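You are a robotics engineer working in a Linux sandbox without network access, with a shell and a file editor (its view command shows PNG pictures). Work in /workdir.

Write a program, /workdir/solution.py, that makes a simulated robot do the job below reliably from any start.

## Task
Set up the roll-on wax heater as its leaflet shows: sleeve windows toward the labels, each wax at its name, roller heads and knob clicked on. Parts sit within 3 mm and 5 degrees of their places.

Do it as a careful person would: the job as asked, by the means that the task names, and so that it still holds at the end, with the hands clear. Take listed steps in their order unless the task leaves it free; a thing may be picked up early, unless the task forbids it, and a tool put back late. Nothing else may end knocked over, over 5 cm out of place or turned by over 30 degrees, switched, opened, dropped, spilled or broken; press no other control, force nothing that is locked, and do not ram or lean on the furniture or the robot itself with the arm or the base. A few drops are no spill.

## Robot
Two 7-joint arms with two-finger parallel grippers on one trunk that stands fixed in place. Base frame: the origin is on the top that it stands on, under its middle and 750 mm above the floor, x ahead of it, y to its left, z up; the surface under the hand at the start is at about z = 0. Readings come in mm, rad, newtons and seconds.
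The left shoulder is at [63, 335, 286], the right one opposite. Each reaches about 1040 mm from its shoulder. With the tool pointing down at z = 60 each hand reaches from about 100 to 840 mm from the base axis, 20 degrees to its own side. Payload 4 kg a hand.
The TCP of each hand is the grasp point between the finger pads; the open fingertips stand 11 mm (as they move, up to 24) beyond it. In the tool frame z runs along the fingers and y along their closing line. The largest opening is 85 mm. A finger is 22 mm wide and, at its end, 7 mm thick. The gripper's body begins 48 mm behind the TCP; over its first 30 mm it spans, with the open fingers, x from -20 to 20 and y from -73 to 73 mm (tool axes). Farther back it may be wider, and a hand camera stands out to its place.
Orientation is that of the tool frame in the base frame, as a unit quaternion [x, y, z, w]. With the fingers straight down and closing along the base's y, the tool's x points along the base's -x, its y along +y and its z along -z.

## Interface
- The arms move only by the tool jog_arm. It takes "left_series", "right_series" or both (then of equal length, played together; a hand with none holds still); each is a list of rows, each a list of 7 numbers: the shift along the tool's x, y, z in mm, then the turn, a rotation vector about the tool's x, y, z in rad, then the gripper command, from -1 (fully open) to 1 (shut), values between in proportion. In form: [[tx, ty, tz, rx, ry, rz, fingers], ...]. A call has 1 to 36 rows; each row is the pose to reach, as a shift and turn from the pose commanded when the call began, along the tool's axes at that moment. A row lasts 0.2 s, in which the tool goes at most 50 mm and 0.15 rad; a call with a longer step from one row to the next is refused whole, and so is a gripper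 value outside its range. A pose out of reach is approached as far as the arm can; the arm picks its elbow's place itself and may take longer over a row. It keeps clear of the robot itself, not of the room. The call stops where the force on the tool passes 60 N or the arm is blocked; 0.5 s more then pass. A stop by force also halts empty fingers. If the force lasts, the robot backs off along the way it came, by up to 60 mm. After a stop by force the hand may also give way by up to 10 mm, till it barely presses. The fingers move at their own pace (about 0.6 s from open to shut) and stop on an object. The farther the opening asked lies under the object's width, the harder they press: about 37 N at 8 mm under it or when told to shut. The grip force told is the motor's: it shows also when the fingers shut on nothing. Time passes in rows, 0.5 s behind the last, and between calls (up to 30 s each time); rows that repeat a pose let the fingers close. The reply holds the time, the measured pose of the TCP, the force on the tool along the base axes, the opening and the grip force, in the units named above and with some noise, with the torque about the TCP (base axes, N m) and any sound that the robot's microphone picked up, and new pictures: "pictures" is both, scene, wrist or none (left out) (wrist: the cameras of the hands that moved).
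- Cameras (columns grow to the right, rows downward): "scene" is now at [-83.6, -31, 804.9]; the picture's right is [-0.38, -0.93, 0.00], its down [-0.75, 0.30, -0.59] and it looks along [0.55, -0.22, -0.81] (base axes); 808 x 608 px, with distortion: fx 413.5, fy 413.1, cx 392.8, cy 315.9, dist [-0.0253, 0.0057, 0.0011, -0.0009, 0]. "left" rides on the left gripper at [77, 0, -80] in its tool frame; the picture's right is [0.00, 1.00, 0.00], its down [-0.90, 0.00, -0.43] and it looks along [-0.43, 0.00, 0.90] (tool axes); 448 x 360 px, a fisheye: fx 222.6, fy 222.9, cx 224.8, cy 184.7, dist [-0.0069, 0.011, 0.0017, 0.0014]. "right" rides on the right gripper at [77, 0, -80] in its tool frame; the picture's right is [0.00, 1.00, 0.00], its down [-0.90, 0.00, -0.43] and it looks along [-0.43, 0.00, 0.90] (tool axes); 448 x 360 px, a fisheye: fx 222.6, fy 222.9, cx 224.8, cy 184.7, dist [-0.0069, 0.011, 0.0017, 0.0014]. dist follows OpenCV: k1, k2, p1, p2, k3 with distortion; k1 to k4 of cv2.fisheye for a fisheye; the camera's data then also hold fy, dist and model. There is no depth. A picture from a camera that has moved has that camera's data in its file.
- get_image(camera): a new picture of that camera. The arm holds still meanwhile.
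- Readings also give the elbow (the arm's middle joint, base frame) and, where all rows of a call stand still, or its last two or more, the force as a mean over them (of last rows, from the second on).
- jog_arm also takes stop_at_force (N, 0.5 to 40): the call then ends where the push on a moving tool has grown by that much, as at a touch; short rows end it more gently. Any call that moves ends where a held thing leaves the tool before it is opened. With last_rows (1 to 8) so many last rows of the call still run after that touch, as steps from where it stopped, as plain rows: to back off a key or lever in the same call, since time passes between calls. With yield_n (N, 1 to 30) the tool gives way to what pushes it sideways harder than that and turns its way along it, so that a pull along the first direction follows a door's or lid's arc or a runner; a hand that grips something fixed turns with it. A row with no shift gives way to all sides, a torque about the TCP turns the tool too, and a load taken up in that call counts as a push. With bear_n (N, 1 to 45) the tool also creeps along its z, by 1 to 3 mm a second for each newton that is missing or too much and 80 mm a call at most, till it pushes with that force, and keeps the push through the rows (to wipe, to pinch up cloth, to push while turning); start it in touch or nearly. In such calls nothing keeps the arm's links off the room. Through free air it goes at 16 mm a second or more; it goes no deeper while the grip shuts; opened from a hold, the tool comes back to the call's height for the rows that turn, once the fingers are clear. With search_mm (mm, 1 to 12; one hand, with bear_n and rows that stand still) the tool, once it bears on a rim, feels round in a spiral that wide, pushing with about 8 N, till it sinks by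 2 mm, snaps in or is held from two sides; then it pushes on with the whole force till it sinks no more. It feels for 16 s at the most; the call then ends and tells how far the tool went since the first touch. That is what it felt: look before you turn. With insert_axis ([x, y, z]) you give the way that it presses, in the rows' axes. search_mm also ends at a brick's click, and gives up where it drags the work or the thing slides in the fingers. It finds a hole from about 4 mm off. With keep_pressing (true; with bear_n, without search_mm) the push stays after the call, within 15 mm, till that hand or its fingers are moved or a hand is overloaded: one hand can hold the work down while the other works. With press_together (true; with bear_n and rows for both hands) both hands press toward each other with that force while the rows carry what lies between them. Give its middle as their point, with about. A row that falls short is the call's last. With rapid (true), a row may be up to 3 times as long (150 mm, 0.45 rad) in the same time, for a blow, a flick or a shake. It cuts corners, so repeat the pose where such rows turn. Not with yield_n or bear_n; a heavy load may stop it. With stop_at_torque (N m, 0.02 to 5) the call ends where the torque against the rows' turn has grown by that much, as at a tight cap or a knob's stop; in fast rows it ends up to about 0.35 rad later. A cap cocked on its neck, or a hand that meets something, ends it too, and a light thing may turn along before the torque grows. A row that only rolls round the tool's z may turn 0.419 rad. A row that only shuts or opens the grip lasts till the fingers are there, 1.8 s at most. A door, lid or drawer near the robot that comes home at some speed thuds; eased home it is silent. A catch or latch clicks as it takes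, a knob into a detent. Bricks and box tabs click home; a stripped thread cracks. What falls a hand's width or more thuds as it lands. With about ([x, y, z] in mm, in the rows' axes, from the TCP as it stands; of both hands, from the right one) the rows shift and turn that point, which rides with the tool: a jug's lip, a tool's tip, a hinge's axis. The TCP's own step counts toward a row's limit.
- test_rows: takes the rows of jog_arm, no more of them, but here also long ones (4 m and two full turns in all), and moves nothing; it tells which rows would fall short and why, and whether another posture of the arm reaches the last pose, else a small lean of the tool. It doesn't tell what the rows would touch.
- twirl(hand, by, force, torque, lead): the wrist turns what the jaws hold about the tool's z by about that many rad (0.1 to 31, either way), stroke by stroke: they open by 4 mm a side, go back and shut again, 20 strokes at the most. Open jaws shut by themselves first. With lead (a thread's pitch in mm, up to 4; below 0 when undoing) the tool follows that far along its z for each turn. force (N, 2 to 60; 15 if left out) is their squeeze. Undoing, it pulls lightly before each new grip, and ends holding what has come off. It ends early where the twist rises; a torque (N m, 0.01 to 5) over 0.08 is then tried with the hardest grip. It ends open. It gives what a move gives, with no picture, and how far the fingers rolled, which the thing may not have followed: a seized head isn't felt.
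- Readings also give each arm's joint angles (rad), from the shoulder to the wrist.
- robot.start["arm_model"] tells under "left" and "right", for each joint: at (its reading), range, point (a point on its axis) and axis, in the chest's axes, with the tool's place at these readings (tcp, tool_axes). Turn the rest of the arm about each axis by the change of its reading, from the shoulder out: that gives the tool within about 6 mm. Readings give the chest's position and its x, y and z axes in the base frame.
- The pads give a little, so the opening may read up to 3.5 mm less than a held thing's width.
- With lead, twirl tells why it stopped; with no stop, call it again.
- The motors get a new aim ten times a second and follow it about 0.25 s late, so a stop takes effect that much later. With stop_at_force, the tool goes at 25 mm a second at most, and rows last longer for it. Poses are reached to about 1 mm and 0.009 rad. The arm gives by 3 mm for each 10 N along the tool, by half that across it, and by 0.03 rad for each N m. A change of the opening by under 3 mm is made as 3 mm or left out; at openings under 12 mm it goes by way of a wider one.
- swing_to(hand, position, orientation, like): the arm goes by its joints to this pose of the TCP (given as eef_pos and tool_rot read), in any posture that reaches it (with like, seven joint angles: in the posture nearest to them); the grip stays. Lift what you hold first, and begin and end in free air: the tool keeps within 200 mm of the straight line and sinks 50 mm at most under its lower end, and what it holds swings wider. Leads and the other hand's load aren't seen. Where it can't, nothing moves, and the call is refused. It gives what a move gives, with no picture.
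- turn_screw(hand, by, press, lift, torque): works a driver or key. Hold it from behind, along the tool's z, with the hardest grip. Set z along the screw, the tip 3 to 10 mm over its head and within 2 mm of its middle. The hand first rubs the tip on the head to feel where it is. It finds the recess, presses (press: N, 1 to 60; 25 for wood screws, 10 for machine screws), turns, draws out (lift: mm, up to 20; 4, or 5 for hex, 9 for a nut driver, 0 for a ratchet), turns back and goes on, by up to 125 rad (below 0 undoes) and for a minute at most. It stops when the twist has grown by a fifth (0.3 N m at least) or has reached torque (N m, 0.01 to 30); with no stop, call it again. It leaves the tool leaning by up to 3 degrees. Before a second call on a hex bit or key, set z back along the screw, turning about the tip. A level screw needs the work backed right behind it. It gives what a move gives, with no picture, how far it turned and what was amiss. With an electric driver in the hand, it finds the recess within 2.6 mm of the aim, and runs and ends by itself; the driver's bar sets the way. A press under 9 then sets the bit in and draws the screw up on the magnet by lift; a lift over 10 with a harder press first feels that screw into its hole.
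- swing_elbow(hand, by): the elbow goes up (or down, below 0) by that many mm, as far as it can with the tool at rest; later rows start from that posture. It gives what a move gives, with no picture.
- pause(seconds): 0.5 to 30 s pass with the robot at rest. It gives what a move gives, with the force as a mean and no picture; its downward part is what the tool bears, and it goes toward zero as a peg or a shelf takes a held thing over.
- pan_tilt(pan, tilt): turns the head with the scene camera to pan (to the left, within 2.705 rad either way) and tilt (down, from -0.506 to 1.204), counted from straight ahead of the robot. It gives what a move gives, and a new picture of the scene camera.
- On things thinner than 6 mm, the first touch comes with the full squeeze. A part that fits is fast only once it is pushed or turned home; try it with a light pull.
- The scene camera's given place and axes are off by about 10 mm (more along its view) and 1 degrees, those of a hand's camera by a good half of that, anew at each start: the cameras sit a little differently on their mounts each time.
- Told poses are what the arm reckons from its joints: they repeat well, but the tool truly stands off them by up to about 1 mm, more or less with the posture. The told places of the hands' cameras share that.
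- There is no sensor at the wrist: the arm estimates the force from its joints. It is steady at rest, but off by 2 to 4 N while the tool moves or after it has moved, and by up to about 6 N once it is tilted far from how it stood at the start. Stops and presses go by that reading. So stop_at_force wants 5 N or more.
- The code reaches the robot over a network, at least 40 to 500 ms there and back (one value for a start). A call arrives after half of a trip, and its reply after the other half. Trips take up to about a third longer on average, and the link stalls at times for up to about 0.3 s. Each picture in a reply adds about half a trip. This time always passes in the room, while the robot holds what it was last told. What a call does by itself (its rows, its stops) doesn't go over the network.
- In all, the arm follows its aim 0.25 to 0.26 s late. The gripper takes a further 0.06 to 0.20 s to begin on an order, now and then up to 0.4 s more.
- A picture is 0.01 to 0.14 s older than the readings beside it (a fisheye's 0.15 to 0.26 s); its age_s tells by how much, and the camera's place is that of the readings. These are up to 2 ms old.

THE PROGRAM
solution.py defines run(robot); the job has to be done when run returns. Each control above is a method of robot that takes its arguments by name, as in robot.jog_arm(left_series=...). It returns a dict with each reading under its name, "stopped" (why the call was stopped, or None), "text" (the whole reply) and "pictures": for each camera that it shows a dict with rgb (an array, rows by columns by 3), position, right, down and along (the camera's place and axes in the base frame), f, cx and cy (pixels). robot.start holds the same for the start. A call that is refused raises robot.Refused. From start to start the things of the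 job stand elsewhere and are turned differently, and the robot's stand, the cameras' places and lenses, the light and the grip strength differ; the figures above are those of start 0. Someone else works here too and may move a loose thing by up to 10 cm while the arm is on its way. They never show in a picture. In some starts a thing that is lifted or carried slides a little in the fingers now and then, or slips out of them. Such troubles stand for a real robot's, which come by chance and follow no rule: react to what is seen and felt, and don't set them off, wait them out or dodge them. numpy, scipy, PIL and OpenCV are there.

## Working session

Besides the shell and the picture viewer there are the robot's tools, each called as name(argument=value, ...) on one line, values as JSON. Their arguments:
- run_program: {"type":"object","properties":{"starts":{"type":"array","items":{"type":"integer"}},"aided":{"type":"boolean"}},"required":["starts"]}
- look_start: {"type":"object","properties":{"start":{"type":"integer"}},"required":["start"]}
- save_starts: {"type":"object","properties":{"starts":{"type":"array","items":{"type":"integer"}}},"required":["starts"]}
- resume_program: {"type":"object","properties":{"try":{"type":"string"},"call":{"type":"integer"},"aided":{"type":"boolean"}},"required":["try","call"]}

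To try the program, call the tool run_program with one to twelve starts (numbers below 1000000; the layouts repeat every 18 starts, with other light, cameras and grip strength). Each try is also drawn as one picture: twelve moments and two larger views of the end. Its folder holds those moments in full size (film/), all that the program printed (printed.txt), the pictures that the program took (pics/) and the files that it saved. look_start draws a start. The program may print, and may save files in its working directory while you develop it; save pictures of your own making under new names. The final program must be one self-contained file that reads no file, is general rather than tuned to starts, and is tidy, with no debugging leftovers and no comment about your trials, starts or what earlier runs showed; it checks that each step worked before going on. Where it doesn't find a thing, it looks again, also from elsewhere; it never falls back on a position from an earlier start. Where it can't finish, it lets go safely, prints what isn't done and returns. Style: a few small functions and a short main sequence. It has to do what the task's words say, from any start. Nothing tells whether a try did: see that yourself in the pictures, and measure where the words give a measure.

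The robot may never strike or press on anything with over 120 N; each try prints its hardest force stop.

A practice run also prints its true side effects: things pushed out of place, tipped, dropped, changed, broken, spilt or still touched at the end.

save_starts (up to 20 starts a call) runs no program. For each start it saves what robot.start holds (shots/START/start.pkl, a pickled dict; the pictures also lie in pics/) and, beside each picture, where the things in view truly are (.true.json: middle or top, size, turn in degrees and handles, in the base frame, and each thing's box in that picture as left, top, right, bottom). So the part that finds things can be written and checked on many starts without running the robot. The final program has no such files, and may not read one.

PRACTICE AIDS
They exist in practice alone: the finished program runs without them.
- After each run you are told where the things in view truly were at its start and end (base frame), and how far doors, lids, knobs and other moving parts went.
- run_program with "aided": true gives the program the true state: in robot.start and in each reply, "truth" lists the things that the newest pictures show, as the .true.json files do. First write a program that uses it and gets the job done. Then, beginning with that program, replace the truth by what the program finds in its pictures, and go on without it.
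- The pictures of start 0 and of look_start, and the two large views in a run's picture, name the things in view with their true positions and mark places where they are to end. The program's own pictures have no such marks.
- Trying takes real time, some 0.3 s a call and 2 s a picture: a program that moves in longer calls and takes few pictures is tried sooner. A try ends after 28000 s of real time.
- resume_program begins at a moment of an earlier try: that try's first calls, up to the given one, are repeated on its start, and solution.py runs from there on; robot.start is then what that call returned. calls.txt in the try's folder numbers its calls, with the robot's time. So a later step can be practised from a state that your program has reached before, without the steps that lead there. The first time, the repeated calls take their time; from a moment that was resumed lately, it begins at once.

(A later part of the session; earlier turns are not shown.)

```bash
cd /workdir && cat src/c_vision.py
```

```text
# ---------------------------------------------------------------- seeing

NEUTRAL = .4                            # the support of an edge that tells neither for nor against a model


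def ramp(value, low, high):
    return np.clip((value - low) / (high - low), 0, 1)


class View:
    """A picture with its camera; for a hand camera also the arm, whose fingers hide a part of it."""

    def __init__(self, picture, arm=None):
        self.picture, self.arm = picture, arm
        self.told = frame(*(np.array(picture[key], float) for key in ("right", "down", "along", "position")))
        self.fingers = NOTHING
        if arm:
            self.fingers = arm.pose @ grown(hand_blocks(arm.gap, fingertip(arm.gap))[:9], 1)

    @property
    def pose(self):
        return self.told @ self.arm.mount if self.arm else self.told

    @cached_property
    def image(self):
        """The picture, smoothed, with its greys made neutral and its brightness made alike."""
        rgb = cv2.GaussianBlur(self.picture["rgb"].astype(np.float32), (0, 0), .6)
        greys = rgb[(rgb.min(2) > 60) & (rgb.max(2) < 245) & (rgb.min(2) > .72 * rgb.max(2))]
        return rgb / (np.median(greys / greys.mean(1, keepdims=True), 0) * np.percentile(greys, 75)).astype(np.float32)

    @cached_property
    def colours(self):
        """How well each pixel suits each of the COLOURS; glare suits any light colour in part."""
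        hue, saturation, value = cv2.split(cv2.cvtColor(cv2.GaussianBlur(self.image, (0, 0), .7), cv2.COLOR_RGB2HSV))
        glare = ramp(self.picture["rgb"].min(2), 235, 250)
        tints = [ramp(abs((hue - middle + 180) % 360 - 180), 1.3 * spread, .8 * spread) * ramp(value, .1, .2)
                 * ramp(saturation, .6 * least, 1.4 * least) for middle, spread, least in HUES.values()]
        grey = np.maximum(1 - np.max(tints, 0), glare)
        pale = value * (1 - saturation)
        ink = ramp(pale / (cv2.morphologyEx(pale, cv2.MORPH_CLOSE, np.ones((31, 31))) + .01), .88, .6)
        return (255 * np.array([*np.maximum(tints, .7 * glare), grey, ink, np.ones_like(grey)])).astype(np.uint8)

    def project(self, points):
        """Pixel coordinates of points in the base frame."""
        lens, T = self.picture, self.pose
        x, y, z = np.moveaxis((points - T[:3, 3]) @ T[:3, :3], -1, 0)
        side, k = np.hypot(x, y) + 1e-9, lens["dist"]
        if lens["model"] == "fisheye":
            angle = np.arctan2(side, z)
            scale = angle * np.polyval([*k[::-1], 1], angle ** 2) / side
        else:
            slope = side / np.maximum(z, .5 * side)
            scale = slope * np.polyval([k[1], k[0], 1], slope ** 2) / side
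        return np.stack([lens["f"] * scale * x + lens["cx"], lens["fy"] * scale * y + lens["cy"]], -1)

    def sees(self, points, blockers):
        """Which points are in the picture with neither the fingers nor a blocker before them."""
        pixels, (rows, columns) = self.project(points), self.image.shape[:2]
        off_middle = abs(pixels - (columns / 2, rows / 2))
        inside = (off_middle < (columns / 2 - 5, rows / 2 - 5)).all(1) & (norm(off_middle, axis=1) < .49 * columns)
        eye, blockers = self.pose[:3, 3], np.concatenate([self.fingers, blockers])
        way, to_block = points.mean(0) - eye, blockers[:, :3, 3] - eye
        off_line = norm(to_block - np.clip(to_block @ way / (way @ way), 0, 1)[:, None] * way, axis=1)
        near = off_line < norm(blockers[:, :3, :3], axis=(1, 2)) + norm(points - points.mean(0), axis=1).max()
        return inside & ~crossed_by(points, eye, blockers[near]).any(0)


def match_edges(view, shape, T, reach, blockers):
    """Looks for the model's edges within reach pixels of where they should be.

    Gives for each edge point that shows: its place, the pixels that it moves across its edge for
    each mm, whether it bounds a flat patch, the offset of the edge found, a weight for fitting,
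    and the support (0 to 1) for it.
    """
    eye = place(inv(T), view.pose[:3, 3])
    points, inward, slack, shows = shape.outline(eye)
    others = np.arange(len(shape.blocks))[:, None] != shape.owner
    shows &= ~(crossed_by(points, eye, grown(shape.blocks, -1)) & others).any(0)
    points = place(T, points)
    shows &= view.sees(points, blockers)
    if not shows.any():
        return np.empty((0, 3)), np.empty((0, 3)), *np.empty((4, 0))
    points, colour = points[shows], shape.colour[shows]
    pixels = view.project(points)
    jacobian = (view.project(points[:, None] + .1 * np.eye(3)) - pixels[:, None]) / .1
    along, inward = (np.einsum("nk,nkp->np", v[shows] @ T[:3, :3].T, jacobian) for v in (shape.along, inward))
    along = unit(along)
    across = along[:, ::-1] * (1, -1)
    across *= np.where(dot(across, inward) > 0, -1, 1)[:, None]

    steps = np.arange(-2 * reach - 6, 2 * reach + 5) / 2
    line = pixels[:, None] + steps[:, None] * across[:, None]
    left, middle, right = (cv2.remap(view.image, (line + k * along[:, None]).astype(np.float32), None, cv2.INTER_CUBIC)
                           for k in (-1.2, 0, 1.2))
    profile = (left + middle + right) / 3
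    rise = profile[:, 6:] - profile[:, 4:-2]
    slope, skew = norm(rise, axis=2), norm(right - left, axis=2)[:, 5:-1] / 2.4
    column, row = np.clip(line[:, 1:-5].round().astype(int), 0, np.array(view.image.shape[1::-1]) - 1).transpose(2, 0, 1)
    suits = view.colours[colour[:, None], row, column] / 255 * ((colour != COLOURS.index("dark"))[:, None] | (rise.sum(2) > 0))
    quality = (suits * slope ** 2 / (slope ** 2 + 2 * skew ** 2 + .04 ** 2))[:, 1:-1]
    quality *= (slope[:, 1:-1] >= slope[:, 2:]) & (slope[:, 1:-1] > slope[:, :-2])
    steps, each = steps[6:-2], np.arange(len(points))
    best = np.argmax(quality * slope[:, 1:-1] ** .3 * np.exp(-.8 * (steps / reach) ** 2), 1)
    a, b, c = (slope[each, best + k] for k in range(3))
    offset = steps[best] + np.clip(.25 * (a - c) / np.minimum(a - 2 * b + c, -1e-6), -.25, .25)

    gain = np.einsum("nkp,np->nk", jacobian, across)
    spread = .5 ** 2 + (slack[shows] * norm(gain, axis=1)) ** 2
    weight = quality[each, best] ** 2 * np.minimum(b / .1, 1) / (spread + offset ** 2 * (2 / reach) ** 2) / 4
    support = quality[each, best] * np.exp(-offset ** 2 / (2 * spread + 1.5))
    support[(view.picture["rgb"][row, column].min((1, 2)) > 245)] = NEUTRAL
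    return points, gain, shape.style[shows] == "patch", offset, weight, support


def normal_equations(matches, T):
    """Least squares for the shift and turn of the frame T that would carry the points onto their edges.

    Blur makes light shapes look larger and dark ones smaller, so rims and patches may each swell a little.
    """
    points, gain, patch, offset, weight, _ = (np.concatenate(column) for column in zip(*matches))
    rows = np.c_[gain @ T[:3, :3], np.cross(points - T[:3, 3], gain) @ T[:3, :3], patch, 1 - patch]
    matrix, pull = rows.T @ (rows * weight[:, None]), rows.T @ (weight * offset)
    share = matrix[:6, 6:] @ inv(matrix[6:, 6:] + np.eye(2) / .3 ** 2)
    return matrix[:6, :6] - share @ matrix[6:, :6], pull[:6] - share @ pull[6:]


def fit(shape, T, views, blockers, doubt, reaches=(5, 4, 3, 2, 2, 1.5, 1.5), axes=None):
    """Refines a pose; doubt says how far it may be off along and about the axes (the base's by default).

    Gives the pose and the support of every edge point that shows.
    """
    start = frame(*(np.eye(4) if axes is None else axes)[:3, :3].T, place(T, shape.middle))
    now, attached, firmness = start, inv(start) @ T, 1 / np.array(doubt, float) ** 2
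    for reach in reaches:
        matches = [match_edges(view, shape, now @ attached, reach, blockers) for view in views]
        matrix, pull = normal_equations(matches, now)
        step = np.linalg.solve(matrix + np.diag(firmness), pull + firmness * between(now, start))
        now = now @ pose(step[:3], step[3:])
    return now @ attached, np.concatenate([match[-1] for match in matches])


def score(support):
    """The share of a model's edges that the pictures bear out; little where few of them show."""
    return support.sum() / (len(support) + 6)


class Plan:
    """Views redrawn as level maps at any height: what lies at that height agrees among them."""
    CELL, PAD = 2.5, 44

    def __init__(self, views, middle, radius, blockers):
        self.views, self.blockers, self.layers, self.pooled = views, blockers, {}, {}
        count = int(2 * radius / self.CELL / 8) + 1
        self.size, self.corner = 8 * count, np.array(middle[:2]) - radius
        nodes = (8 * np.arange(count) + 3.5) * self.CELL
        self.nodes = np.stack(np.meshgrid(nodes, nodes), -1) + self.corner

    def layer(self, height):
        """Maps of the edges (as vectors at twice their normal's angle) and of the colours."""
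        if height not in self.layers:
            points = np.dstack([self.nodes, np.full(self.nodes.shape[:2], height)])
            total = np.zeros((self.size, self.size, 2 + len(COLOURS)), np.float32)
            for view in self.views:
                sight = view.pose[:3, 3] - points
                weight = view.sees(points.reshape(-1, 3), self.blockers).reshape(points.shape[:2])
                weight = weight * ramp(unit(sight)[..., 2], .4, .8) * (400 / norm(sight, axis=2).clip(300)) ** 2
                weight, pixels = (cv2.resize(np.float32(m), total.shape[:2]) for m in (weight, view.project(points)))
                image = cv2.remap(view.image, pixels, None, cv2.INTER_LINEAR)
                dx, dy = (cv2.Sobel(image, -1, *order, scale=1 / 8) for order in ((1, 0), (0, 1)))
                xx, yy, xy = (cv2.transform(m, np.ones((1, 3))) for m in (dx * dx, dy * dy, dx * dy))
                tints = [cv2.remap(m, pixels, None, cv2.INTER_LINEAR) / np.float32(255) for m in view.colours]
                total += cv2.merge([m * weight for m in (*(np.array([xx - yy, 2 * xy]) / (xx + yy + .05 ** 2)), *tints)])
            self.layers[height] = np.float16(total / (total[..., -1:] + .15)).transpose(2, 0, 1)
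        return self.layers[height]

    def sums(self, points, channels, weights, pool):
        """For each shift on the level, the weighted sum of the layers' channels at the shifted points."""
        size, total = self.size // pool, 0
        stride = 2 if pool == 1 else 1
        for (x, y, z), channel, weight in zip(points, channels, weights):
            key = round(z / 6 / pool) * 6 * pool, channel, pool
            if key not in self.pooled:
                shrunk = cv2.resize(np.float32(self.layer(key[0])[channel]), (size, size), interpolation=cv2.INTER_AREA)
                self.pooled[key] = np.pad(shrunk, self.PAD)
            column, row = (round(v / self.CELL / pool) + self.PAD for v in (x, y))
            total = total + float(weight) * self.pooled[key][row:row + size:stride, column:column + size:stride]
        return total

    def summits(self, merits, yaws, least, count):
        """The poses at the highest summits of maps of merit, one map for each yaw."""
        best, turn = np.max(merits, 0), np.argmax(merits, 0)
        rows, columns = np.nonzero((best == cv2.dilate(best, np.ones((7, 7)))) & (best > least))
        cell = self.CELL * (self.size // len(best))
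        spots = np.c_[columns, rows] * cell + (cell > 2 * self.CELL) * (cell - self.CELL) / 2 + self.corner
        return [pose((*spots[i], 0), yaws[turn[rows[i], columns[i]]] * Z) for i in np.argsort(-best[rows, columns])[:count]]

    def peaks(self, shape, rest, count):
        """The likeliest poses of a shape that lies as in the pose rest, shifted and turned on the level."""
        points, inward, _, shows = shape.outline(place(inv(rest), 1e4 * Z))
        points, inward, along = place(rest, points), inward @ rest[:3, :3].T, shape.along @ rest[:3, :3].T
        keep = np.flatnonzero(shows & (abs(along[:, 2]) < .1))
        keep = keep[::len(keep) // 70 + 1]
        pool, ones = 1 if shape.size.max() < 200 else 4, np.ones(len(keep), int)
        yaws = np.arange(0, 2 * PI if pool > 1 else PI, min(6 * pool / shape.size.max(), .14))
        merits = []
        for yaw in yaws:
            on_edge, within = (place(pose(turn=yaw * Z), p[keep]) for p in (points, points + 4 * inward))
            doubled = 2 * (yaw + np.arctan2(along[keep, 1], along[keep, 0]))
            edges = self.sums(on_edge, 0 * ones, -np.cos(doubled), pool) + self.sums(on_edge, ones, -np.sin(doubled), pool)
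            merits.append(edges * self.sums(within, 2 + shape.colour[keep], ones, pool))
        return [T @ rest for T in self.summits(merits, yaws, .04 * len(keep) ** 2, count)]

    def leaflet(self):
        """The leaflet's pose, told by the pattern of its print; None where that does not show."""
        points = place(SHEET, np.array([(x, y, 0) for a, b, y in PRINTED + BLANK for x in np.linspace(a, b, 4)]))
        weights = np.repeat([1, -2], len(points) // 2) * 2 / len(points)
        yaws, ink = np.arange(0, 2 * PI, .03), [2 + COLOURS.index("ink")] * len(points)
        merits = [self.sums(place(pose(turn=yaw * Z), points), ink, weights, 4) for yaw in yaws]
        return next(iter(self.summits(merits, yaws, .24, 1)), None)


def resting(shape, turn, ground):
    """The pose of a shape that is turned so and rests on the ground, its middle over the origin."""
    T = pose(turn=turn) @ pose(-shape.middle)
    return raised(T, ground - place(T, shape.points)[:, 2].min())


def calibrate(arm, dock, views, blockers):
    """Finds from views of the dock how the hand camera sits on its mount, and with that the dock's pose."""
    arm_error = np.diag([.3, .3, .3, .001, .001, .001]) ** 2
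    for reaches in ((8, 6, 5, 4, 3, 2, 2, 1.5), (3, 2, 1.5, 1.5)):
        sightings = []
        for view in views:
            T, support = fit(dock.shape, dock.pose, [view], blockers, (10, 10, 10, .03, .03, .03), reaches)
            if score(support) > .45 and support.sum() > 50:
                matrix, _ = normal_equations([match_edges(view, dock.shape, T, 1.5, blockers)], T)
                sightings.append((view.told, inv(view.pose) @ T, np.linalg.cholesky(inv(inv(matrix + .001 * np.eye(6)) + arm_error)).T))
        if len(sightings) < 3:
            raise Trouble(f"the {arm.side} camera shows the dock too poorly")

        def misfit(x):
            mount, where = pose(x[:3], x[3:6]), dock.pose @ pose(x[6:9], x[9:])
            return np.r_[x[:3] / 4, x[3:6] / .01, (where[2, 3] - BOARD_TOP) / .7, where[:2, 2] / .003,
                         np.ravel([root @ between(told @ mount @ seen, where) for told, seen, root in sightings])]

        x = least_squares(misfit, np.zeros(12), x_scale=np.tile([1, 1, 1, .003, .003, .003], 2)).x
        arm.mount, dock.pose = pose(x[:3], x[3:6]), dock.pose @ pose(x[6:9], x[9:])
    dock.views = views


def best_views(views, thing, blockers, count=4):
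    """The nearest views that show most of a thing."""
    points = place(thing.pose, thing.shape.points[::9])
    showing = [view for view in views if view.sees(points, blockers).mean() > .6]
    return sorted(showing, key=lambda view: norm(view.pose[:3, 3] - thing.middle))[:count]


def merit(fitted):
    return np.sum(fitted[1] - NEUTRAL)


def settle(thing, views, blockers):
    """Fits a part to the views every way round, and keeps the way that they bear out best."""
    shape, doubt = thing.shape, (8, 8, 6 if len(views) > 1 else 1, .2, .2, .2)
    T, _ = fit(shape, thing.pose, views, blockers, doubt)
    turns = (0 * X, PI * X, PI * Y, PI * Z) if thing.kind == "sleeve" else (0 * X, PI * X)
    ways = [T @ pose(shape.middle, turn) @ pose(-shape.middle) for turn in turns]
    thing.pose, support = max((fit(shape, way, views, blockers, doubt, (4, 3, 2, 1.5, 1.5)) for way in ways), key=merit)
    thing.views, thing.score = views, score(support)
    return thing


def lay_flat(thing, ground, blockers):
    """Takes a part to lie flat on the ground, unless its views clearly show that it does not."""
    shape, up = thing.shape, thing.pose[:3, abs(thing.pose[2, :3]).argmax()]
    if thing.kind == "knob" and abs(thing.pose[2, 2]) < .7:
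        up = Z - thing.pose[:3, 2] * thing.pose[2, 2]
    turn = Rotation.align_vectors(Z, up * np.sign(up[2]))[0] * Rotation.from_matrix(thing.pose[:3, :3])
    flat = pose(thing.middle * (1, 1, 0)) @ resting(shape, turn.as_rotvec(), ground)
    flat, support = fit(shape, flat, thing.views, blockers, (5, 5, .3, .003, .003, .1))
    if score(support) > thing.score - .04:
        thing.pose, thing.score = flat, max(thing.score, score(support))


def locate(plan, kinds, rests, ground):
    """Parts of these kinds that the plan's views seem to show lying in one of these ways, the surest first."""
    found = []
    for kind, turn in product(dict.fromkeys(kinds), rests):
        shape = SHAPES[kind]
        for T in plan.peaks(shape, resting(shape, turn, ground), 2 * kinds.count(kind) + 1):
            thing = Thing(kind, T)
            views = best_views(plan.views, thing, plan.blockers)
            if len(views) >= min(len(plan.views), 2):
                found.append(settle(thing, views, plan.blockers))
    return sorted(found, key=lambda thing: -thing.score)
```

```bash
cd /workdir && cat src/d_arm.py src/e_bench.py
```

```text
# ---------------------------------------------------------------- arms

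DOWN = pose(turn=PI * Y)
EYE = np.array([77., 0, -80])           # the hand camera in the tool frame
GAZE = np.array([-.34, 0, .94])         # the middle of its picture's part that the fingers leave free
OPEN = 85.
TRUNK = np.array([*(pose(turn=k * PI / 8 * Z) @ block((-r, r), (-.2 * r, .2 * r), (0, top))
                    for k in range(8) for r, top in ((48, 52), (36, 100))),
                  block((-112, 73), (-28, 28), (96, 126)),
                  pose((-12, 0, 110), -.17 * Y) @ block((-26, 26), (-22, 22), (0, 760)),
                  block((10, 110), (280, 380), (0, 340)), block((10, 110), (-380, -280), (0, 340))])


def fingertip(gap):
    """How far the fingertips stand beyond the TCP at this opening."""
    return np.sqrt(57 ** 2 - (gap / 2 - 5) ** 2) - 31.9


def hand_blocks(gap, tip):
    """The fingers, the gripper's body, the camera and the wrist, in the tool frame."""
    fingers = [block((-x, x), (side * gap / 2, side * (gap / 2 + y)), (tip - z0, tip - z1)) for side in (1, -1)
               for x, y, z0, z1 in ((11, 8, 0, 14), (11, 14, 14, 38), (15, 31, 42, 60), (20, 20, 40, 75))]
    return np.array(fingers + [block((-20, 20), (-70, 70), (-100, -48)), block((-40, 40), (-45, 45), (-170, -70)),
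                               block((30, 96), (-25, 25), (-130, -72)), block((0, 92), (-48, 48), (-200, -130)),
                               block((-48, 48), (-48, 48), (-355, -170))])


def sweep(A, B, long_way=False):
    """Poses from A to B in steps that fit one row each; the roll goes the short or the long way round."""
    ends = []
    for T in (A, B):
        lean = unit(np.cross(-Z, T[:3, 2])) * np.arccos(np.clip(-T[2, 2], -1, 1))
        level = pose(turn=-lean) @ T
        ends.append(np.r_[T[:3, 3], lean, np.arctan2(-level[1, 0], -level[0, 0])])
    change = ends[1] - ends[0]
    change[6] = (change[6] + PI) % (2 * PI) - PI
    change[6] -= long_way * np.copysign(2 * PI, change[6])
    count = int(max(norm(change[:3]) / 30, norm(change[3:]) / .1)) + 1
    steps = ends[0] + np.arange(1, count + 1)[:, None] / count * change
    return pose(steps[:, :3], steps[:, 3:6]) @ pose(turn=steps[:, 6:] * Z) @ DOWN


class Arm:
    """One arm: its last readings, what it can reach, and its moves."""

    def __init__(self, robot, side):
        self.robot, self.side = robot, side
        self.sign = 1 if side == "left" else -1
        self.shoulder = np.array([60., 330 * self.sign, 286])
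        self.mount = np.eye(4)          # from the told place of the hand camera to its true one
        self.calibrated = self.parked = self.clicked = False
        self.asked_gap = OPEN
        self.load = None                # the thing in the fingers
        self.grip = None                # its pose in the tool frame
        self.read(robot.start)

    def read(self, reply):
        self.reply = reply
        self.pose = pose(reply[self.side + "_eef_pos"], Rotation.from_quat(reply[self.side + "_tool_rot"]).as_rotvec())
        self.gap = reply[self.side + "_finger_gap"]
        if self.load:
            self.load.pose = self.pose @ self.grip
        return reply

    def posture(self, T):
        """With the elbow up: the wrist's and elbow's places, and the wrist's bend and roll."""
        wrist = T[..., :3, 3] - 309.5 * T[..., :3, 2]
        reach = norm(wrist - self.shoulder, axis=-1, keepdims=True)
        out = (wrist - self.shoulder) / reach
        along = np.clip((421 ** 2 - 314.5 ** 2 + reach ** 2) / (2 * reach), -421, 421)
        elbow = self.shoulder + out * along + unit(Z - out * out[..., 2:]) * np.sqrt(421 ** 2 - along ** 2)
        x, y, z = (dot(unit(wrist - elbow), T[..., :3, axis]) for axis in range(3))
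        return wrist, elbow, np.arccos(np.clip(z, -1, 1)), np.arctan2(y, x)

    def strain(self, T):
        """How near a pose lies to the limits of the arm: 0 well within them, 1 at the first."""
        wrist, _, bend, roll = self.posture(T)
        out = wrist - self.shoulder
        return np.max([(norm(out, axis=-1) - 645) / 80, (345 - norm(out, axis=-1)) / 85,
                       (230 - norm(out[..., :2], axis=-1)) / 90, (.6 - bend) / .4, (bend - 1.55) / .4,
                       (abs(roll) - 1.9) / .8, 0 * roll], 0)

    def aloft(self, T, height):
        """The pose lifted to this height, and drawn in as far as the arm's length asks for that."""
        T = raised(T, max(height - T[2, 3], 0))
        out = self.posture(T)[0] - self.shoulder
        excess = norm(out[:2]) - np.sqrt(max(712 ** 2 - out[2] ** 2, 0))
        return pose(-max(excess, 0) * unit(out * (1, 1, 0))) @ T

    def blocks(self, T, hand):
        """The hand's blocks and the two long links, at each of these poses."""
        wrist, elbow, _, _ = self.posture(T)
        side = unit(np.cross(Z, wrist - self.shoulder))
        links = [frame((b - a) / 2, 48 * side, 48 * unit(np.cross(b - a, side)), (a + b) / 2)
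                 for a, b in ((elbow, wrist), (.55 * self.shoulder + .45 * elbow, elbow))]
        return np.concatenate([T[:, None] @ hand, np.stack(links, 1)], 1)

    def jog(self, path, gap=None, **options):
        """One call through these poses; returns why it was stopped, or None."""
        self.asked_gap = self.asked_gap if gap is None else gap
        rows = [[*row, 1 - 2 * self.asked_gap / OPEN] for row in between(self.pose, np.array(path)).tolist()]
        self.parked = False
        reply = self.read(self.robot.jog_arm(**{self.side + "_series": rows}, **options))
        heard = str(reply.get("heard"))
        self.clicked = (self.clicked or "snap" in heard or "click" in heard) and "pop" not in heard
        if self.load and (self.gap < self.asked_gap + 2.5 or "left the tool" in str(reply["stopped"])):
            part, self.load, part.score = self.load, None, 0
            raise Trouble(f"the {part.kind} slipped out of the fingers")
        return reply["stopped"]

    def follow(self, path, gap=None):
        """Goes along a path through free air and comes to rest."""
        path = [*path, path[-1], path[-1]]
        for first in range(0, len(path), 30):
            stopped = self.jog(path[first:first + 30], gap)
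            if stopped:
                raise Trouble(f"the {self.side} arm stopped on its way: {stopped}")
            if norm(self.pose[:3, 3] - path[first:first + 30][-1][:3, 3]) > 30:
                raise Trouble(f"the {self.side} arm fell short of its aim")
            self.raise_elbow()
        if norm(self.pose[:3, 3] - path[-1][:3, 3]) > 2:
            self.jog(sweep(self.pose, path[-1]))

    def feel(self, goal, force, step=4.):
        """Goes straight toward a pose till something resists with this force; tells whether it did."""
        count = min(int(norm(goal[:3, 3] - self.pose[:3, 3]) / step) + 1, 36)
        change = np.arange(1, count + 1)[:, None] / count * between(self.pose, goal)
        if self.jog(self.pose @ pose(change[:, :3], change[:, 3:]), stop_at_force=force):
            return True
        if norm(goal[:3, 3] - self.pose[:3, 3]) > 2.5:
            self.jog([self.pose @ inv(goal) @ self.pose])               # takes back the push that is left
        return False

    def raise_elbow(self):
        sag = self.posture(self.pose)[1] - self.reply[self.side + "_elbow"]
        if norm(sag) > 70 and sag[2] > 5:
            self.read(self.robot.swing_elbow(hand=self.side, by=float(sag[2])))

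    def look(self):
        return View(self.robot.get_image(camera=self.side)["pictures"][self.side], self)

    def park(self):
        """Lifts the empty hand clear and swings it aside, elbow up."""
        if self.parked:
            return
        self.jog(sweep(self.pose, self.aloft(self.pose, 400))[:36], OPEN)
        aside = pose(self.shoulder + (300, 200 * self.sign, 130), (self.sign * .6 + PI) * Z) @ DOWN
        self.read(self.robot.swing_to(
            hand=self.side, position=aside[:3, 3].tolist(), like=[-.6, .1, 0, 1.6, 0, 1.4, 0],
            orientation=Rotation.from_matrix(aside[:3, :3]).as_quat().tolist()))
        self.parked = True


# ---------------------------------------------------------------- the bench: what lies where, and ways through it

def slab(height):
    return block((-2000, 2000), (-2000, 2000), (-200, height))[None]


def solids(things):
    return np.concatenate([NOTHING, *(thing.blocks for thing in things)])


def room(arm, poses, hand, fixed):
    """How far the arm stays from the fixed blocks at each pose; far below zero where it cannot get there."""
    gaps, reached = np.full(len(poses), -999.), arm.strain(poses) < 1
    if reached.any():
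        gaps[reached] = clearance(arm.blocks(poses[reached], hand), fixed)
    return gaps


class Bench:
    """What is known of the things on the table, and the moves and looks that keep clear of them."""

    def __init__(self, robot):
        self.robot = robot
        self.arms = [Arm(robot, side) for side in ("left", "right")]    # the one nearer the dock comes first
        self.dock = self.board = self.leaflet = None
        self.loose, self.seated = [], []
        self.headroom = 280             # hands travel above this, for what has not been seen
        self.random = np.random.default_rng(0)

    def things(self, *but):
        return [thing for thing in (self.dock, self.leaflet, *self.seated, *self.loose) if thing and thing not in but]

    def blockers(self, *but):
        """What may hide a thing from a camera."""
        return np.concatenate([TRUNK, grown(solids(thing for thing in self.things(*but) if thing.score), -1)])

    def obstacles(self, arm, *but):
        other = self.arms[arm is self.arms[0]]
        resting_arm = other.blocks(other.pose[None], hand_blocks(OPEN, 24))[0] if other.parked else NOTHING
        return np.concatenate([TRUNK, resting_arm, solids(self.things(arm.load, *but))])

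    def ground(self, point):
        """The height of the board or the table under a point."""
        on_board = self.board and (abs(place(inv(self.board.pose), point)) < self.board.shape.size / 2)[:2].all()
        return BOARD_TOP if on_board else 0.

    def route(self, arm, goal, gap):
        """A free path to the goal: up, across (by a detour if need be) and down; None if there is none."""
        hand = hand_blocks(max(gap, arm.gap), fingertip(min(gap, arm.gap)))
        hand = np.concatenate([hand, arm.grip @ arm.load.shape.blocks]) if arm.load else hand
        fixed = np.concatenate([self.obstacles(arm), slab(0)])
        above = np.concatenate([fixed, slab(self.headroom - 12)])

        def way_out(T, height):
            margin = min(room(arm, T[None], hand, fixed)[0] - 2, 10)
            for step in (0 * X, -70 * T[:3, 2], *(60 * np.array([np.cos(a), np.sin(a), .3]) for a in np.arange(8) * PI / 4)):
                aside = pose(step) @ T
                path = np.concatenate([[T], sweep(T, aside)[:99 * step.any()], sweep(aside, arm.aloft(aside, height))])
                if room(arm, path[-1:], hand, above)[0] > 12 and room(arm, path, hand, fixed).min() > margin:
                    return path
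            return None

        detours = [arm.shoulder + r * np.array([np.cos(a), np.sin(a), 0]) for r in (300, 420, 540)
                   for a in np.arange(-5, 6) * .4]
        options = []
        for height in range(140, 460, 30):
            up, down = way_out(arm.pose, height), way_out(goal, height)
            for long_way in (False, True) if up is not None and down is not None else ():
                across, rows = sweep(up[-1], down[-1], long_way), len(up) + len(down) + height / 30
                options.append((rows + len(across), up, across, None, down))
                for spot in detours:
                    via = across[len(across) // 2].copy()
                    via[:2, 3] = spot[:2]
                    length = (norm(via - up[-1]) + norm(down[-1] - via)) / 30
                    options.append((rows + max(length, len(across)) + 4, up, across, via, down))
        for _, up, across, via, down in sorted(options, key=lambda option: option[0]):
            if via is not None:
                across = np.concatenate([sweep(up[-1], via), sweep(via, down[-1])])
            if room(arm, across, hand, above).min() > 12:
                return np.concatenate([up[1:], up[-1:], across, down[::-1]])
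        return None

    def go(self, arm, goal, gap=None):
        path = self.route(arm, goal, arm.gap if gap is None else gap)
        if path is None:
            raise Trouble(f"the {arm.side} arm finds no free way")
        arm.follow(path, gap)

    def view(self, arm, target, distance, direction=-Z, *but):
        """Looks at a point from about this distance and direction; None where the arm cannot get to do that."""
        leans = [0 * X] + [a * np.array([np.cos(b), np.sin(b), 0]) for a in (.2, .4, .6) for b in np.arange(8) * PI / 4]
        turns = (pose(turn=leans)[:, None] @ pose(turn=np.arange(24)[:, None] * PI / 12 * Z) @ DOWN).reshape(-1, 4, 4)
        farther = np.array([1, 1.12, 1.25, 1.45, 1.8])
        poses = np.concatenate([pose(target) @ turns @ pose(-EYE - k * distance * GAZE) for k in farther])
        cost = (3 * norm(poses[:, :3, :3] @ GAZE - unit(direction), axis=1) + np.arccos(-poses[:, 2, 2].clip(-1, 1))
                + .12 * abs(arm.posture(poses)[3] - arm.posture(arm.pose)[3]) + np.repeat(2.5 * farther, len(turns)))
        poses = poses[np.argsort(cost + arm.strain(poses) ** 2)]
        poses = poses[(arm.strain(poses) < .85) & (poses[:, 2, 3] > self.headroom + 10)][:900]
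        poses = poses[~crossed_by(poses[:, :3] @ np.r_[EYE, 1], target, self.blockers(*but)).any(0)]
        fixed = np.concatenate([self.obstacles(arm), slab(self.headroom - 15)])
        for goal in poses[room(arm, poses, hand_blocks(OPEN, fingertip(OPEN)), fixed) > 15][:6]:
            path = self.route(arm, goal, arm.gap if arm.load else OPEN)
            if path is not None:
                arm.follow(path, None if arm.load else OPEN)
                return arm.look()
        return None

    def views(self, arm, target, distance, heading, count, *but, slant=.6):
        """Looks at a point from so many sides, the first time toward the heading."""
        directions = (place(pose(turn=2 * PI * k / count * Z), unit(heading * (1, 1, 0))) for k in range(count))
        views = [self.view(arm, target, distance, slant * direction - Z, *but) for direction in directions]
        return [view for view in views if view]

    def scene(self, target):
        """The head camera's view of a point."""
        out = target - self.robot.start["pictures"]["scene"]["position"]
        reply = self.robot.pan_tilt(pan=float(np.arctan2(out[1], out[0])),
                                    tilt=float(np.clip(np.arctan2(-out[2], norm(out[:2])), .5, 1.2)))
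        return View(reply["pictures"]["scene"])

    def use(self, arm):
        """Gets the other arm out of the way, and this one's camera calibrated."""
        self.arms[arm is self.arms[0]].park()
        if not arm.calibrated:
            views = self.views(arm, self.dock.middle, 330, self.dock.pose[:3, 0], 3, self.dock, slant=.4)
            calibrate(arm, self.dock, views, self.blockers(self.dock))
            calibrate(arm, self.dock, views + self.close_views_of_dock(arm), self.blockers(self.dock))
            arm.calibrated = True
        return arm

    def close_views_of_dock(self, arm):
        T = self.dock.pose
        views = [self.view(arm, place(T, np.array([x, 0, 30])), 200, T[:3, :3] @ direction, self.dock)
                 for x, direction in ((-60, (.4, 0, -1)), (0, (0, .5, -1)), (60, (-.4, 0, -1)), (0, (0, -.3, -1)))]
        return [view for view in views if view]


# ---------------------------------------------------------------- finding things

SURE, LIKELY = .55, .45                 # scores from which a part counts as seen, and as worth a closer look
LOOKALIKES = {"head": "cover", "cover": "head"}


def find_large(kind, views, middle, radius, blockers, least):
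    """The dock or the board as the views show it; None where they do not."""
    shape, ground = SHAPES[kind], BOARD_TOP * (kind == "dock")
    fits = [fit(shape, T, views, blockers, (20, 20, 8 if kind == "dock" else 1, .01, .01, .2), (7, 5, 4, 3, 2, 2, 2))
            for T in Plan(views, middle, radius, blockers).peaks(shape, raised(np.eye(4), ground), 4)]
    T, support = max(fits, key=lambda fitted: score(fitted[1]), default=(None, np.zeros(1)))
    if score(support) < least:
        return None
    thing = Thing(kind, T, views)
    thing.score = score(support)
    return thing


def find_dock(bench):
    """Finds the dock with the head camera, then with the nearer hand, and the leaflet beside it."""
    for arm in bench.arms:
        arm.park()
    for heading in (0, -.9, .9, -1.7, 1.7):
        ahead = 450 * np.array([np.cos(heading), np.sin(heading), 0])
        bench.dock = find_large("dock", [bench.scene(ahead)], ahead, 700, NOTHING, .55)
        if bench.dock:
            break
    else:
        raise Trouble("the dock is not to be seen")
    bench.arms.sort(key=lambda arm: norm(arm.shoulder - bench.dock.middle))
    arm, dock = bench.arms[0], bench.dock
    views = bench.views(arm, dock.middle, 370, dock.pose[:3, 0], 3, dock, slant=.36)
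    dock.pose = (find_large("dock", views, dock.middle, 200, TRUNK, .3) or dock).pose
    calibrate(arm, dock, views, TRUNK)


def survey(bench, arm, shift=(0, 0), height=380):
    """Views from above, all round the dock."""
    ring = [(220, 160), (440, 160), (440, -160), (220, -160), (0, -160), (-220, -160), (-440, -160), (-440, 160), (-220, 160)]
    views = [bench.view(arm, place(bench.dock.pose, np.r_[np.add(spot, shift), 60]), height - 60) for spot in ring]
    return [view for view in views if view]


def adopt(bench, found, least):
    """Adds the parts that show well enough and take up no room that something else has."""
    for thing in found:
        body = grown(thing.blocks[None, :1], -6)
        if thing.score > least and thing.middle[2] > 0 and clearance(body, bench.blockers())[0] > 0:
            bench.loose.append(thing)


def missing(bench):
    """The kinds of the parts that have not been seen for sure, one entry for each part."""
    sure = [thing.kind for thing in bench.seated + bench.loose if thing.score > SURE]
    return [kind for kind in PARTS for _ in range((1 if kind in ("knob", *POCKETS) else 3) - sure.count(kind))]


def take_stock(bench):
    """Finds the dock, the leaflet, the board and the loose parts."""
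    find_dock(bench)
    arm, dock = bench.arms[0], bench.dock
    views = dock.views + survey(bench, arm)
    where = Plan(views[:3], dock.middle, 600, TRUNK).leaflet()
    if where is None:
        where = Plan(views + [bench.scene(dock.middle)], dock.middle, 700, TRUNK).leaflet()
    if where is None:
        raise Trouble("the leaflet is not to be seen, so the hands cannot be kept clear of it")
    bench.leaflet = Thing("leaflet", where)
    bench.leaflet.score, bench.headroom = 1, 125
    calibrate(arm, dock, views + bench.close_views_of_dock(arm), bench.blockers(dock))
    arm.calibrated = True
    bench.board = find_large("board", views, dock.middle, 300, bench.blockers(), .35)
    plan = Plan(views, dock.middle, 620, bench.blockers())
    adopt(bench, locate(plan, missing(bench), RESTS, 4), LIKELY)


def search(bench, kind, effort):
    """Looks again for a part: with the head camera, or from other places with a hand."""
    kinds, dock = [kind] * 3, bench.dock
    if effort % 2:
        views = survey(bench, bench.use(bench.arms[0]), bench.random.uniform(-90, 90, 2), 300)
        plans = [Plan(views, dock.middle, 700, bench.blockers())]
    else:
        for arm in bench.arms:
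            arm.park()
        views = [bench.scene(place(dock.pose, x * X)) for x in (-200, 200)]
        for view in views:
            seen, _ = fit(dock.shape, dock.pose, [view], bench.blockers(dock), (20, 20, 20, .02, .02, .02), (12, 9, 7, 5, 3, 2, 2))
            view.told = dock.pose @ inv(seen) @ view.told
        plans = [Plan([view], dock.middle, 700, bench.blockers()) for view in views]
    for plan in plans:
        adopt(bench, locate(plan, kinds, RESTS, 4), LIKELY - .03 * effort)


def inspect(bench, part):
    """Looks at a part from close by; where it is not as thought, finds out what lies around there.

    Gives the part as it now lies, or None.
    """
    arm = bench.use(bench.arms[0])
    lost, spot = not part.score, part.middle
    if lost:
        bench.loose.remove(part)
        spot = spot * (1, 1, 0) + 30 * Z
        views = bench.views(arm, spot, 280, arm.shoulder - spot, 3, bench.dock, *bench.seated, slant=.4)
    else:
        side = part.pose[:3, 1 if abs(part.pose[2, 1]) < .7 else 0]
        views = bench.views(arm, spot, 180, side * np.sign(side @ (spot - arm.pose[:3, 3]) + 1e-6), 2, part)
        bench.loose.remove(part)
        if views and settle(part, views, bench.blockers()).score > SURE:
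            best = part
            if part.kind in LOOKALIKES:
                rival = settle(Thing(LOOKALIKES[part.kind], part.pose), views, bench.blockers())
                best = rival if rival.score > part.score else part
            lay_flat(best, bench.ground(best.middle), bench.blockers())
            bench.loose.append(best)
            return best if best is part else None
        views += bench.views(arm, spot, 280, np.cross(Z, side), 2, slant=.4)
    if views:
        for near in [thing for thing in bench.loose if norm((thing.middle - spot)[:2]) < 200]:
            if settle(near, best_views(views, near, bench.blockers(near)) or near.views, bench.blockers(near)).score < LIKELY:
                bench.loose.remove(near)
        plan = Plan(views, spot, 230, bench.blockers())
        kinds = list(dict.fromkeys([part.kind, *missing(bench)]))
        adopt(bench, locate(plan, kinds, RESTS, 4) + locate(plan, [part.kind] * lost, RESTS, BOARD_TOP + 36), SURE - .05)
    return None
```

```bash
cd /workdir && cat src/f_plan.py
```

```text
# ---------------------------------------------------------------- choosing how to hold and carry a part

HOLDS = {"knob": ((10,), (6, 3, 0)),    # where on a part's axis the fingers aim, and how far their tips go past that
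         "sleeve": ((72, 82, 44, 16, 6), (10, 4, -2, -8, -14)),
         **{wax: ((91, 70, 51, 30, 12), (10, 4, -2, -8, -14)) for wax in POCKETS},
         "head": ((6,), (4.3, 2, 0, -2, -4)),
         "cover": ((12,), (7, 4, 1, -2))}
BACK_OFF = 50                           # a hand comes to a part, and leaves it, along its fingers from this far
HOVER = 45                              # a part is brought this high over its holder before it is lined up
Move = namedtuple("Move", "cost arm skew grip width opening end release seats")


@cache
def grips(kind):
    """All ways to hold a part: the tool's poses in its frame, the widths held, and a cost for poor holds."""
    shape, (anchors, depths) = SHAPES[kind], HOLDS[kind]
    yaws = np.arange(0, 2 * PI, PI / 12 if kind == "knob" else PI / 2)
    yaw, pitch, anchor, depth = np.array(list(product(yaws, np.arange(24) * PI / 12, anchors, depths))).T
    widths = np.where(abs(np.cos(yaw)) > .5, *shape.size[1::-1]).round() if kind != "knob" else 0 * yaw + 30
    tips = pose(anchor[:, None] * Z, yaw[:, None] * Z) @ pose(turn=pitch[:, None] * Y) @ DOWN @ pose(depth[:, None] * Z)
    pad = np.array([(x, 0, -z, 1) for x in np.arange(-10, 11, 2) for z in np.arange(1, 36, 2)]).T
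    area = 4 * (abs(inv(shape.blocks[0]) @ tips @ pad)[:, :3].max(1) < 1).sum(1)
    palm = clearance(tips[:, None] @ block((-20, 20), (-40, 40), (-120, -48)), shape.blocks)
    good = (area > 80) & (palm > 0)
    cost = 1 - np.minimum(area / 450, 1) + .02 * (depths[0] - depth) + .4 * (widths > shape.size[1] + 1)
    return (tips @ pose(-fingertip(widths)[:, None] * Z))[good], widths[good], cost[good]


def skewed(part, skew):
    """The pose of a part after the closing fingers have turned it on the spot by this angle."""
    return pose(part.middle, skew * Z) @ pose(-part.middle) @ part.pose


def access(bench, arm, part, poses, widths, holders=(), skew=0.):
    """What it costs to open and shut the fingers on a part at each pose, and how wide they may open there."""
    spans = widths * np.cos(skew) + (part.shape.size[:2].sum() - widths) * abs(np.sin(skew))
    cost, opening = np.full(len(poses), np.inf), spans + 8
    fixed = bench.obstacles(arm, part, *holders)
    floor = np.concatenate([slab(0), solids([*holders, bench.board] if bench.board else holders)])
    ways = [poses @ pose(-back * Z) for back in (0, BACK_OFF / 2, BACK_OFF)]
    strain = np.max([arm.strain(way) for way in (*ways, raised(poses, 25))], 0)
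    possible = (poses[:, 2, 2] < -.45) & (abs(poses[:, 2, 1]) < .65) & (strain < .93) & (opening < OPEN)
    for (width, span), spare in product(set(zip(widths, spans)), (9, 20)):
        which, gap = np.flatnonzero(possible & (widths == width)), min(span + spare, OPEN)
        hand = hand_blocks(gap, fingertip(width))
        which = which[room(arm, poses[which], hand, floor) > 1.4]
        gaps = np.min([room(arm, way[which], hand, fixed) for way in ways], 0)
        new = np.where(gaps > 2, .5 * (spare < 20) + 12 / gaps.clip(1) ** 1.5, np.inf)
        opening[which] = np.where(new < cost[which], gap, opening[which])
        cost[which] = np.minimum(new, cost[which])
    return cost + 1.5 * np.arccos(-poses[:, 2, 2].clip(-1, 1)) ** 2 + strain ** 2 + 6 * abs(skew), opening


def cloth_under(part, poses, widths):
    """For each pose, how much of the place for the open fingertips shows the colour of the towel."""
    tips = np.array([(x, side, 25, 1) for x in (-12, 12) for side in (-1, 1)], float)
    points = np.einsum("nij,nkj->nki", poses[:, :3], tips * np.c_[0 * widths + 1, widths / 2 + 12, np.ones((len(widths), 2))][:, None])
    shown = [cv2.remap(view.colours[COLOURS.index("teal")], np.float32(view.project(points)), None, cv2.INTER_NEAREST)
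             for view in part.views]
    return np.min(shown, 0).mean(1) / 255


def resting_places(bench, part, turns):
    """Poses in which the part could be set down on free parts of the board, turned in these ways."""
    board, shape = bench.board.pose, part.shape
    spots = np.array([(x, y, BOARD_TOP) for x in range(-340, 341, 20) for y in range(-60, 61, 15)])
    level = raised(board, -board[2, 3])
    others = np.concatenate([TRUNK, solids(bench.things(part))])
    free = clearance((level @ pose(spots))[:, None] @ block((-1, 1), (-1, 1), (2, 110)), others, 110)
    worth = free - .25 * abs(norm((place(level, spots) - bench.arms[0].shoulder)[:, :2], axis=1) - 450)
    poses = []
    for turn, yaw in product(turns, np.arange(12) * PI / 6):
        rest = pose(turn=yaw * Z) @ resting(shape, turn, 0)
        spread = abs((rest @ shape.blocks[0])[:2, :3]).sum(1)
        left = np.where((free > 30) & (abs(spots[:, :2]) + spread < bench.board.shape.size[:2] / 2 - 10).all(1), worth, -np.inf)
        for _ in range(6):
            if np.isfinite(left).any():
                spot = spots[left.argmax()]
                poses.append(level @ pose(spot) @ rest)
                left[norm(spots - spot, axis=1) < 70] = -np.inf
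    poses = np.reshape(poses, (-1, 4, 4))
    return poses[clearance(poses[:, None] @ shape.blocks, others) > 12]


def moves(bench, arm, part, where, skew, ends, step):
    """The ways for an arm to take a part from where it lies to each of the ends; with a step, into its seat."""
    holds, widths, cost = grips(part.kind)
    chosen = holds[:, 2, 2] < (-.95 if step else 1)
    holds, widths, cost = holds[chosen], widths[chosen], cost[chosen]
    taking, openings = access(bench, arm, part, where @ holds, widths, part.holders, skew)
    cost = cost + taking + (4 * cloth_under(part, where @ holds, widths) if where is part.pose and part.views else 0)
    if step:
        cost += 8 * (1 + holds[:, 2, 2])
    end, hold = (index.ravel() for index in np.meshgrid(np.arange(len(ends)), np.argsort(cost)[:np.isfinite(cost).sum()]))
    poses = ends[end] @ holds[hold]
    rough = cost[hold] + 1.5 * np.arccos(-poses[:, 2, 2].clip(-1, 1)) ** 2 + arm.strain(poses) ** 2
    rough[(poses[:, 2, 2] > -.45) | (arm.strain(poses) > .93)] = np.inf
    best = np.argsort(rough)[:min(np.isfinite(rough).sum(), 4000)]
    end, hold, poses = end[best], hold[best], poses[best]
    leaving, releases = access(bench, arm, part, poses, widths[hold], step.holders if step else ())
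    if step:
        leaving[arm.strain(raised(poses, step.depth + HOVER)) > .93] = np.inf
    total, found = cost[hold] + leaving, {}
    for i in np.argsort(total)[:np.isfinite(total).sum()]:
        found.setdefault(end[i], Move(total[i], arm, skew, holds[hold[i]], widths[hold[i]], openings[hold[i]],
                                      ends[end[i]], releases[i], bool(step)))
    return list(found.values())


def plan_move(bench, arms, part, where, step, stops, skew=0.):
    """The first of the moves that take a part to its seat with so many stops to set it down; None if there are none."""
    if stops:
        turns = RESTS[:1] if stops == 1 else [*RESTS, -PI / 2 * X, -PI / 2 * Y]
        ends = resting_places(bench, part, turns)
    else:
        ends = step.goal @ pose(turn=step.turns[:, None] * Z)
    options = [move for arm in arms for move in moves(bench, arm, part, where, skew, ends, None if stops else step)]
    options.sort(key=lambda move: move.cost)
    if not stops:
        return next(iter(options), None)
    scored = []
    for move in options[::len(options) // 40 + 1][:40 // stops]:
        onward = plan_move(bench, arms, part, move.end, step, stops - 1)
        if onward:
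            scored.append(move._replace(cost=move.cost + onward.cost))
        if len(scored) > 3:
            break
    return min(scored, key=lambda move: move.cost, default=None)


def choose_move(bench, part, step):
    """A move that brings a part on its way: with few stops, with ease, and with the nearer arm if it can."""
    skews = (.2, -.2, .35, -.35, .5, -.5) if abs(part.pose[2, 2]) > .9 and not part.holders else ()
    ways = [(1, 0, 0), (1, 1, 0), (1, 2, 0), *((1, 1, skew) for skew in skews), (2, 0, 0), (2, 1, 0), (2, 2, 0), (2, 3, 0)]
    best = None
    for count, stops, skew in ways:
        if best and best.cost < 4 + 3 * stops + 8 * (count - 1) + 6 * abs(skew):
            continue
        move = plan_move(bench, bench.arms[:count], part, skewed(part, skew) if skew else part.pose, step, stops, skew)
        if move:
            move = move._replace(cost=move.cost + stops + 3 * (count - 1))
            best = min(best or move, move, key=lambda option: option.cost)
    return best
```

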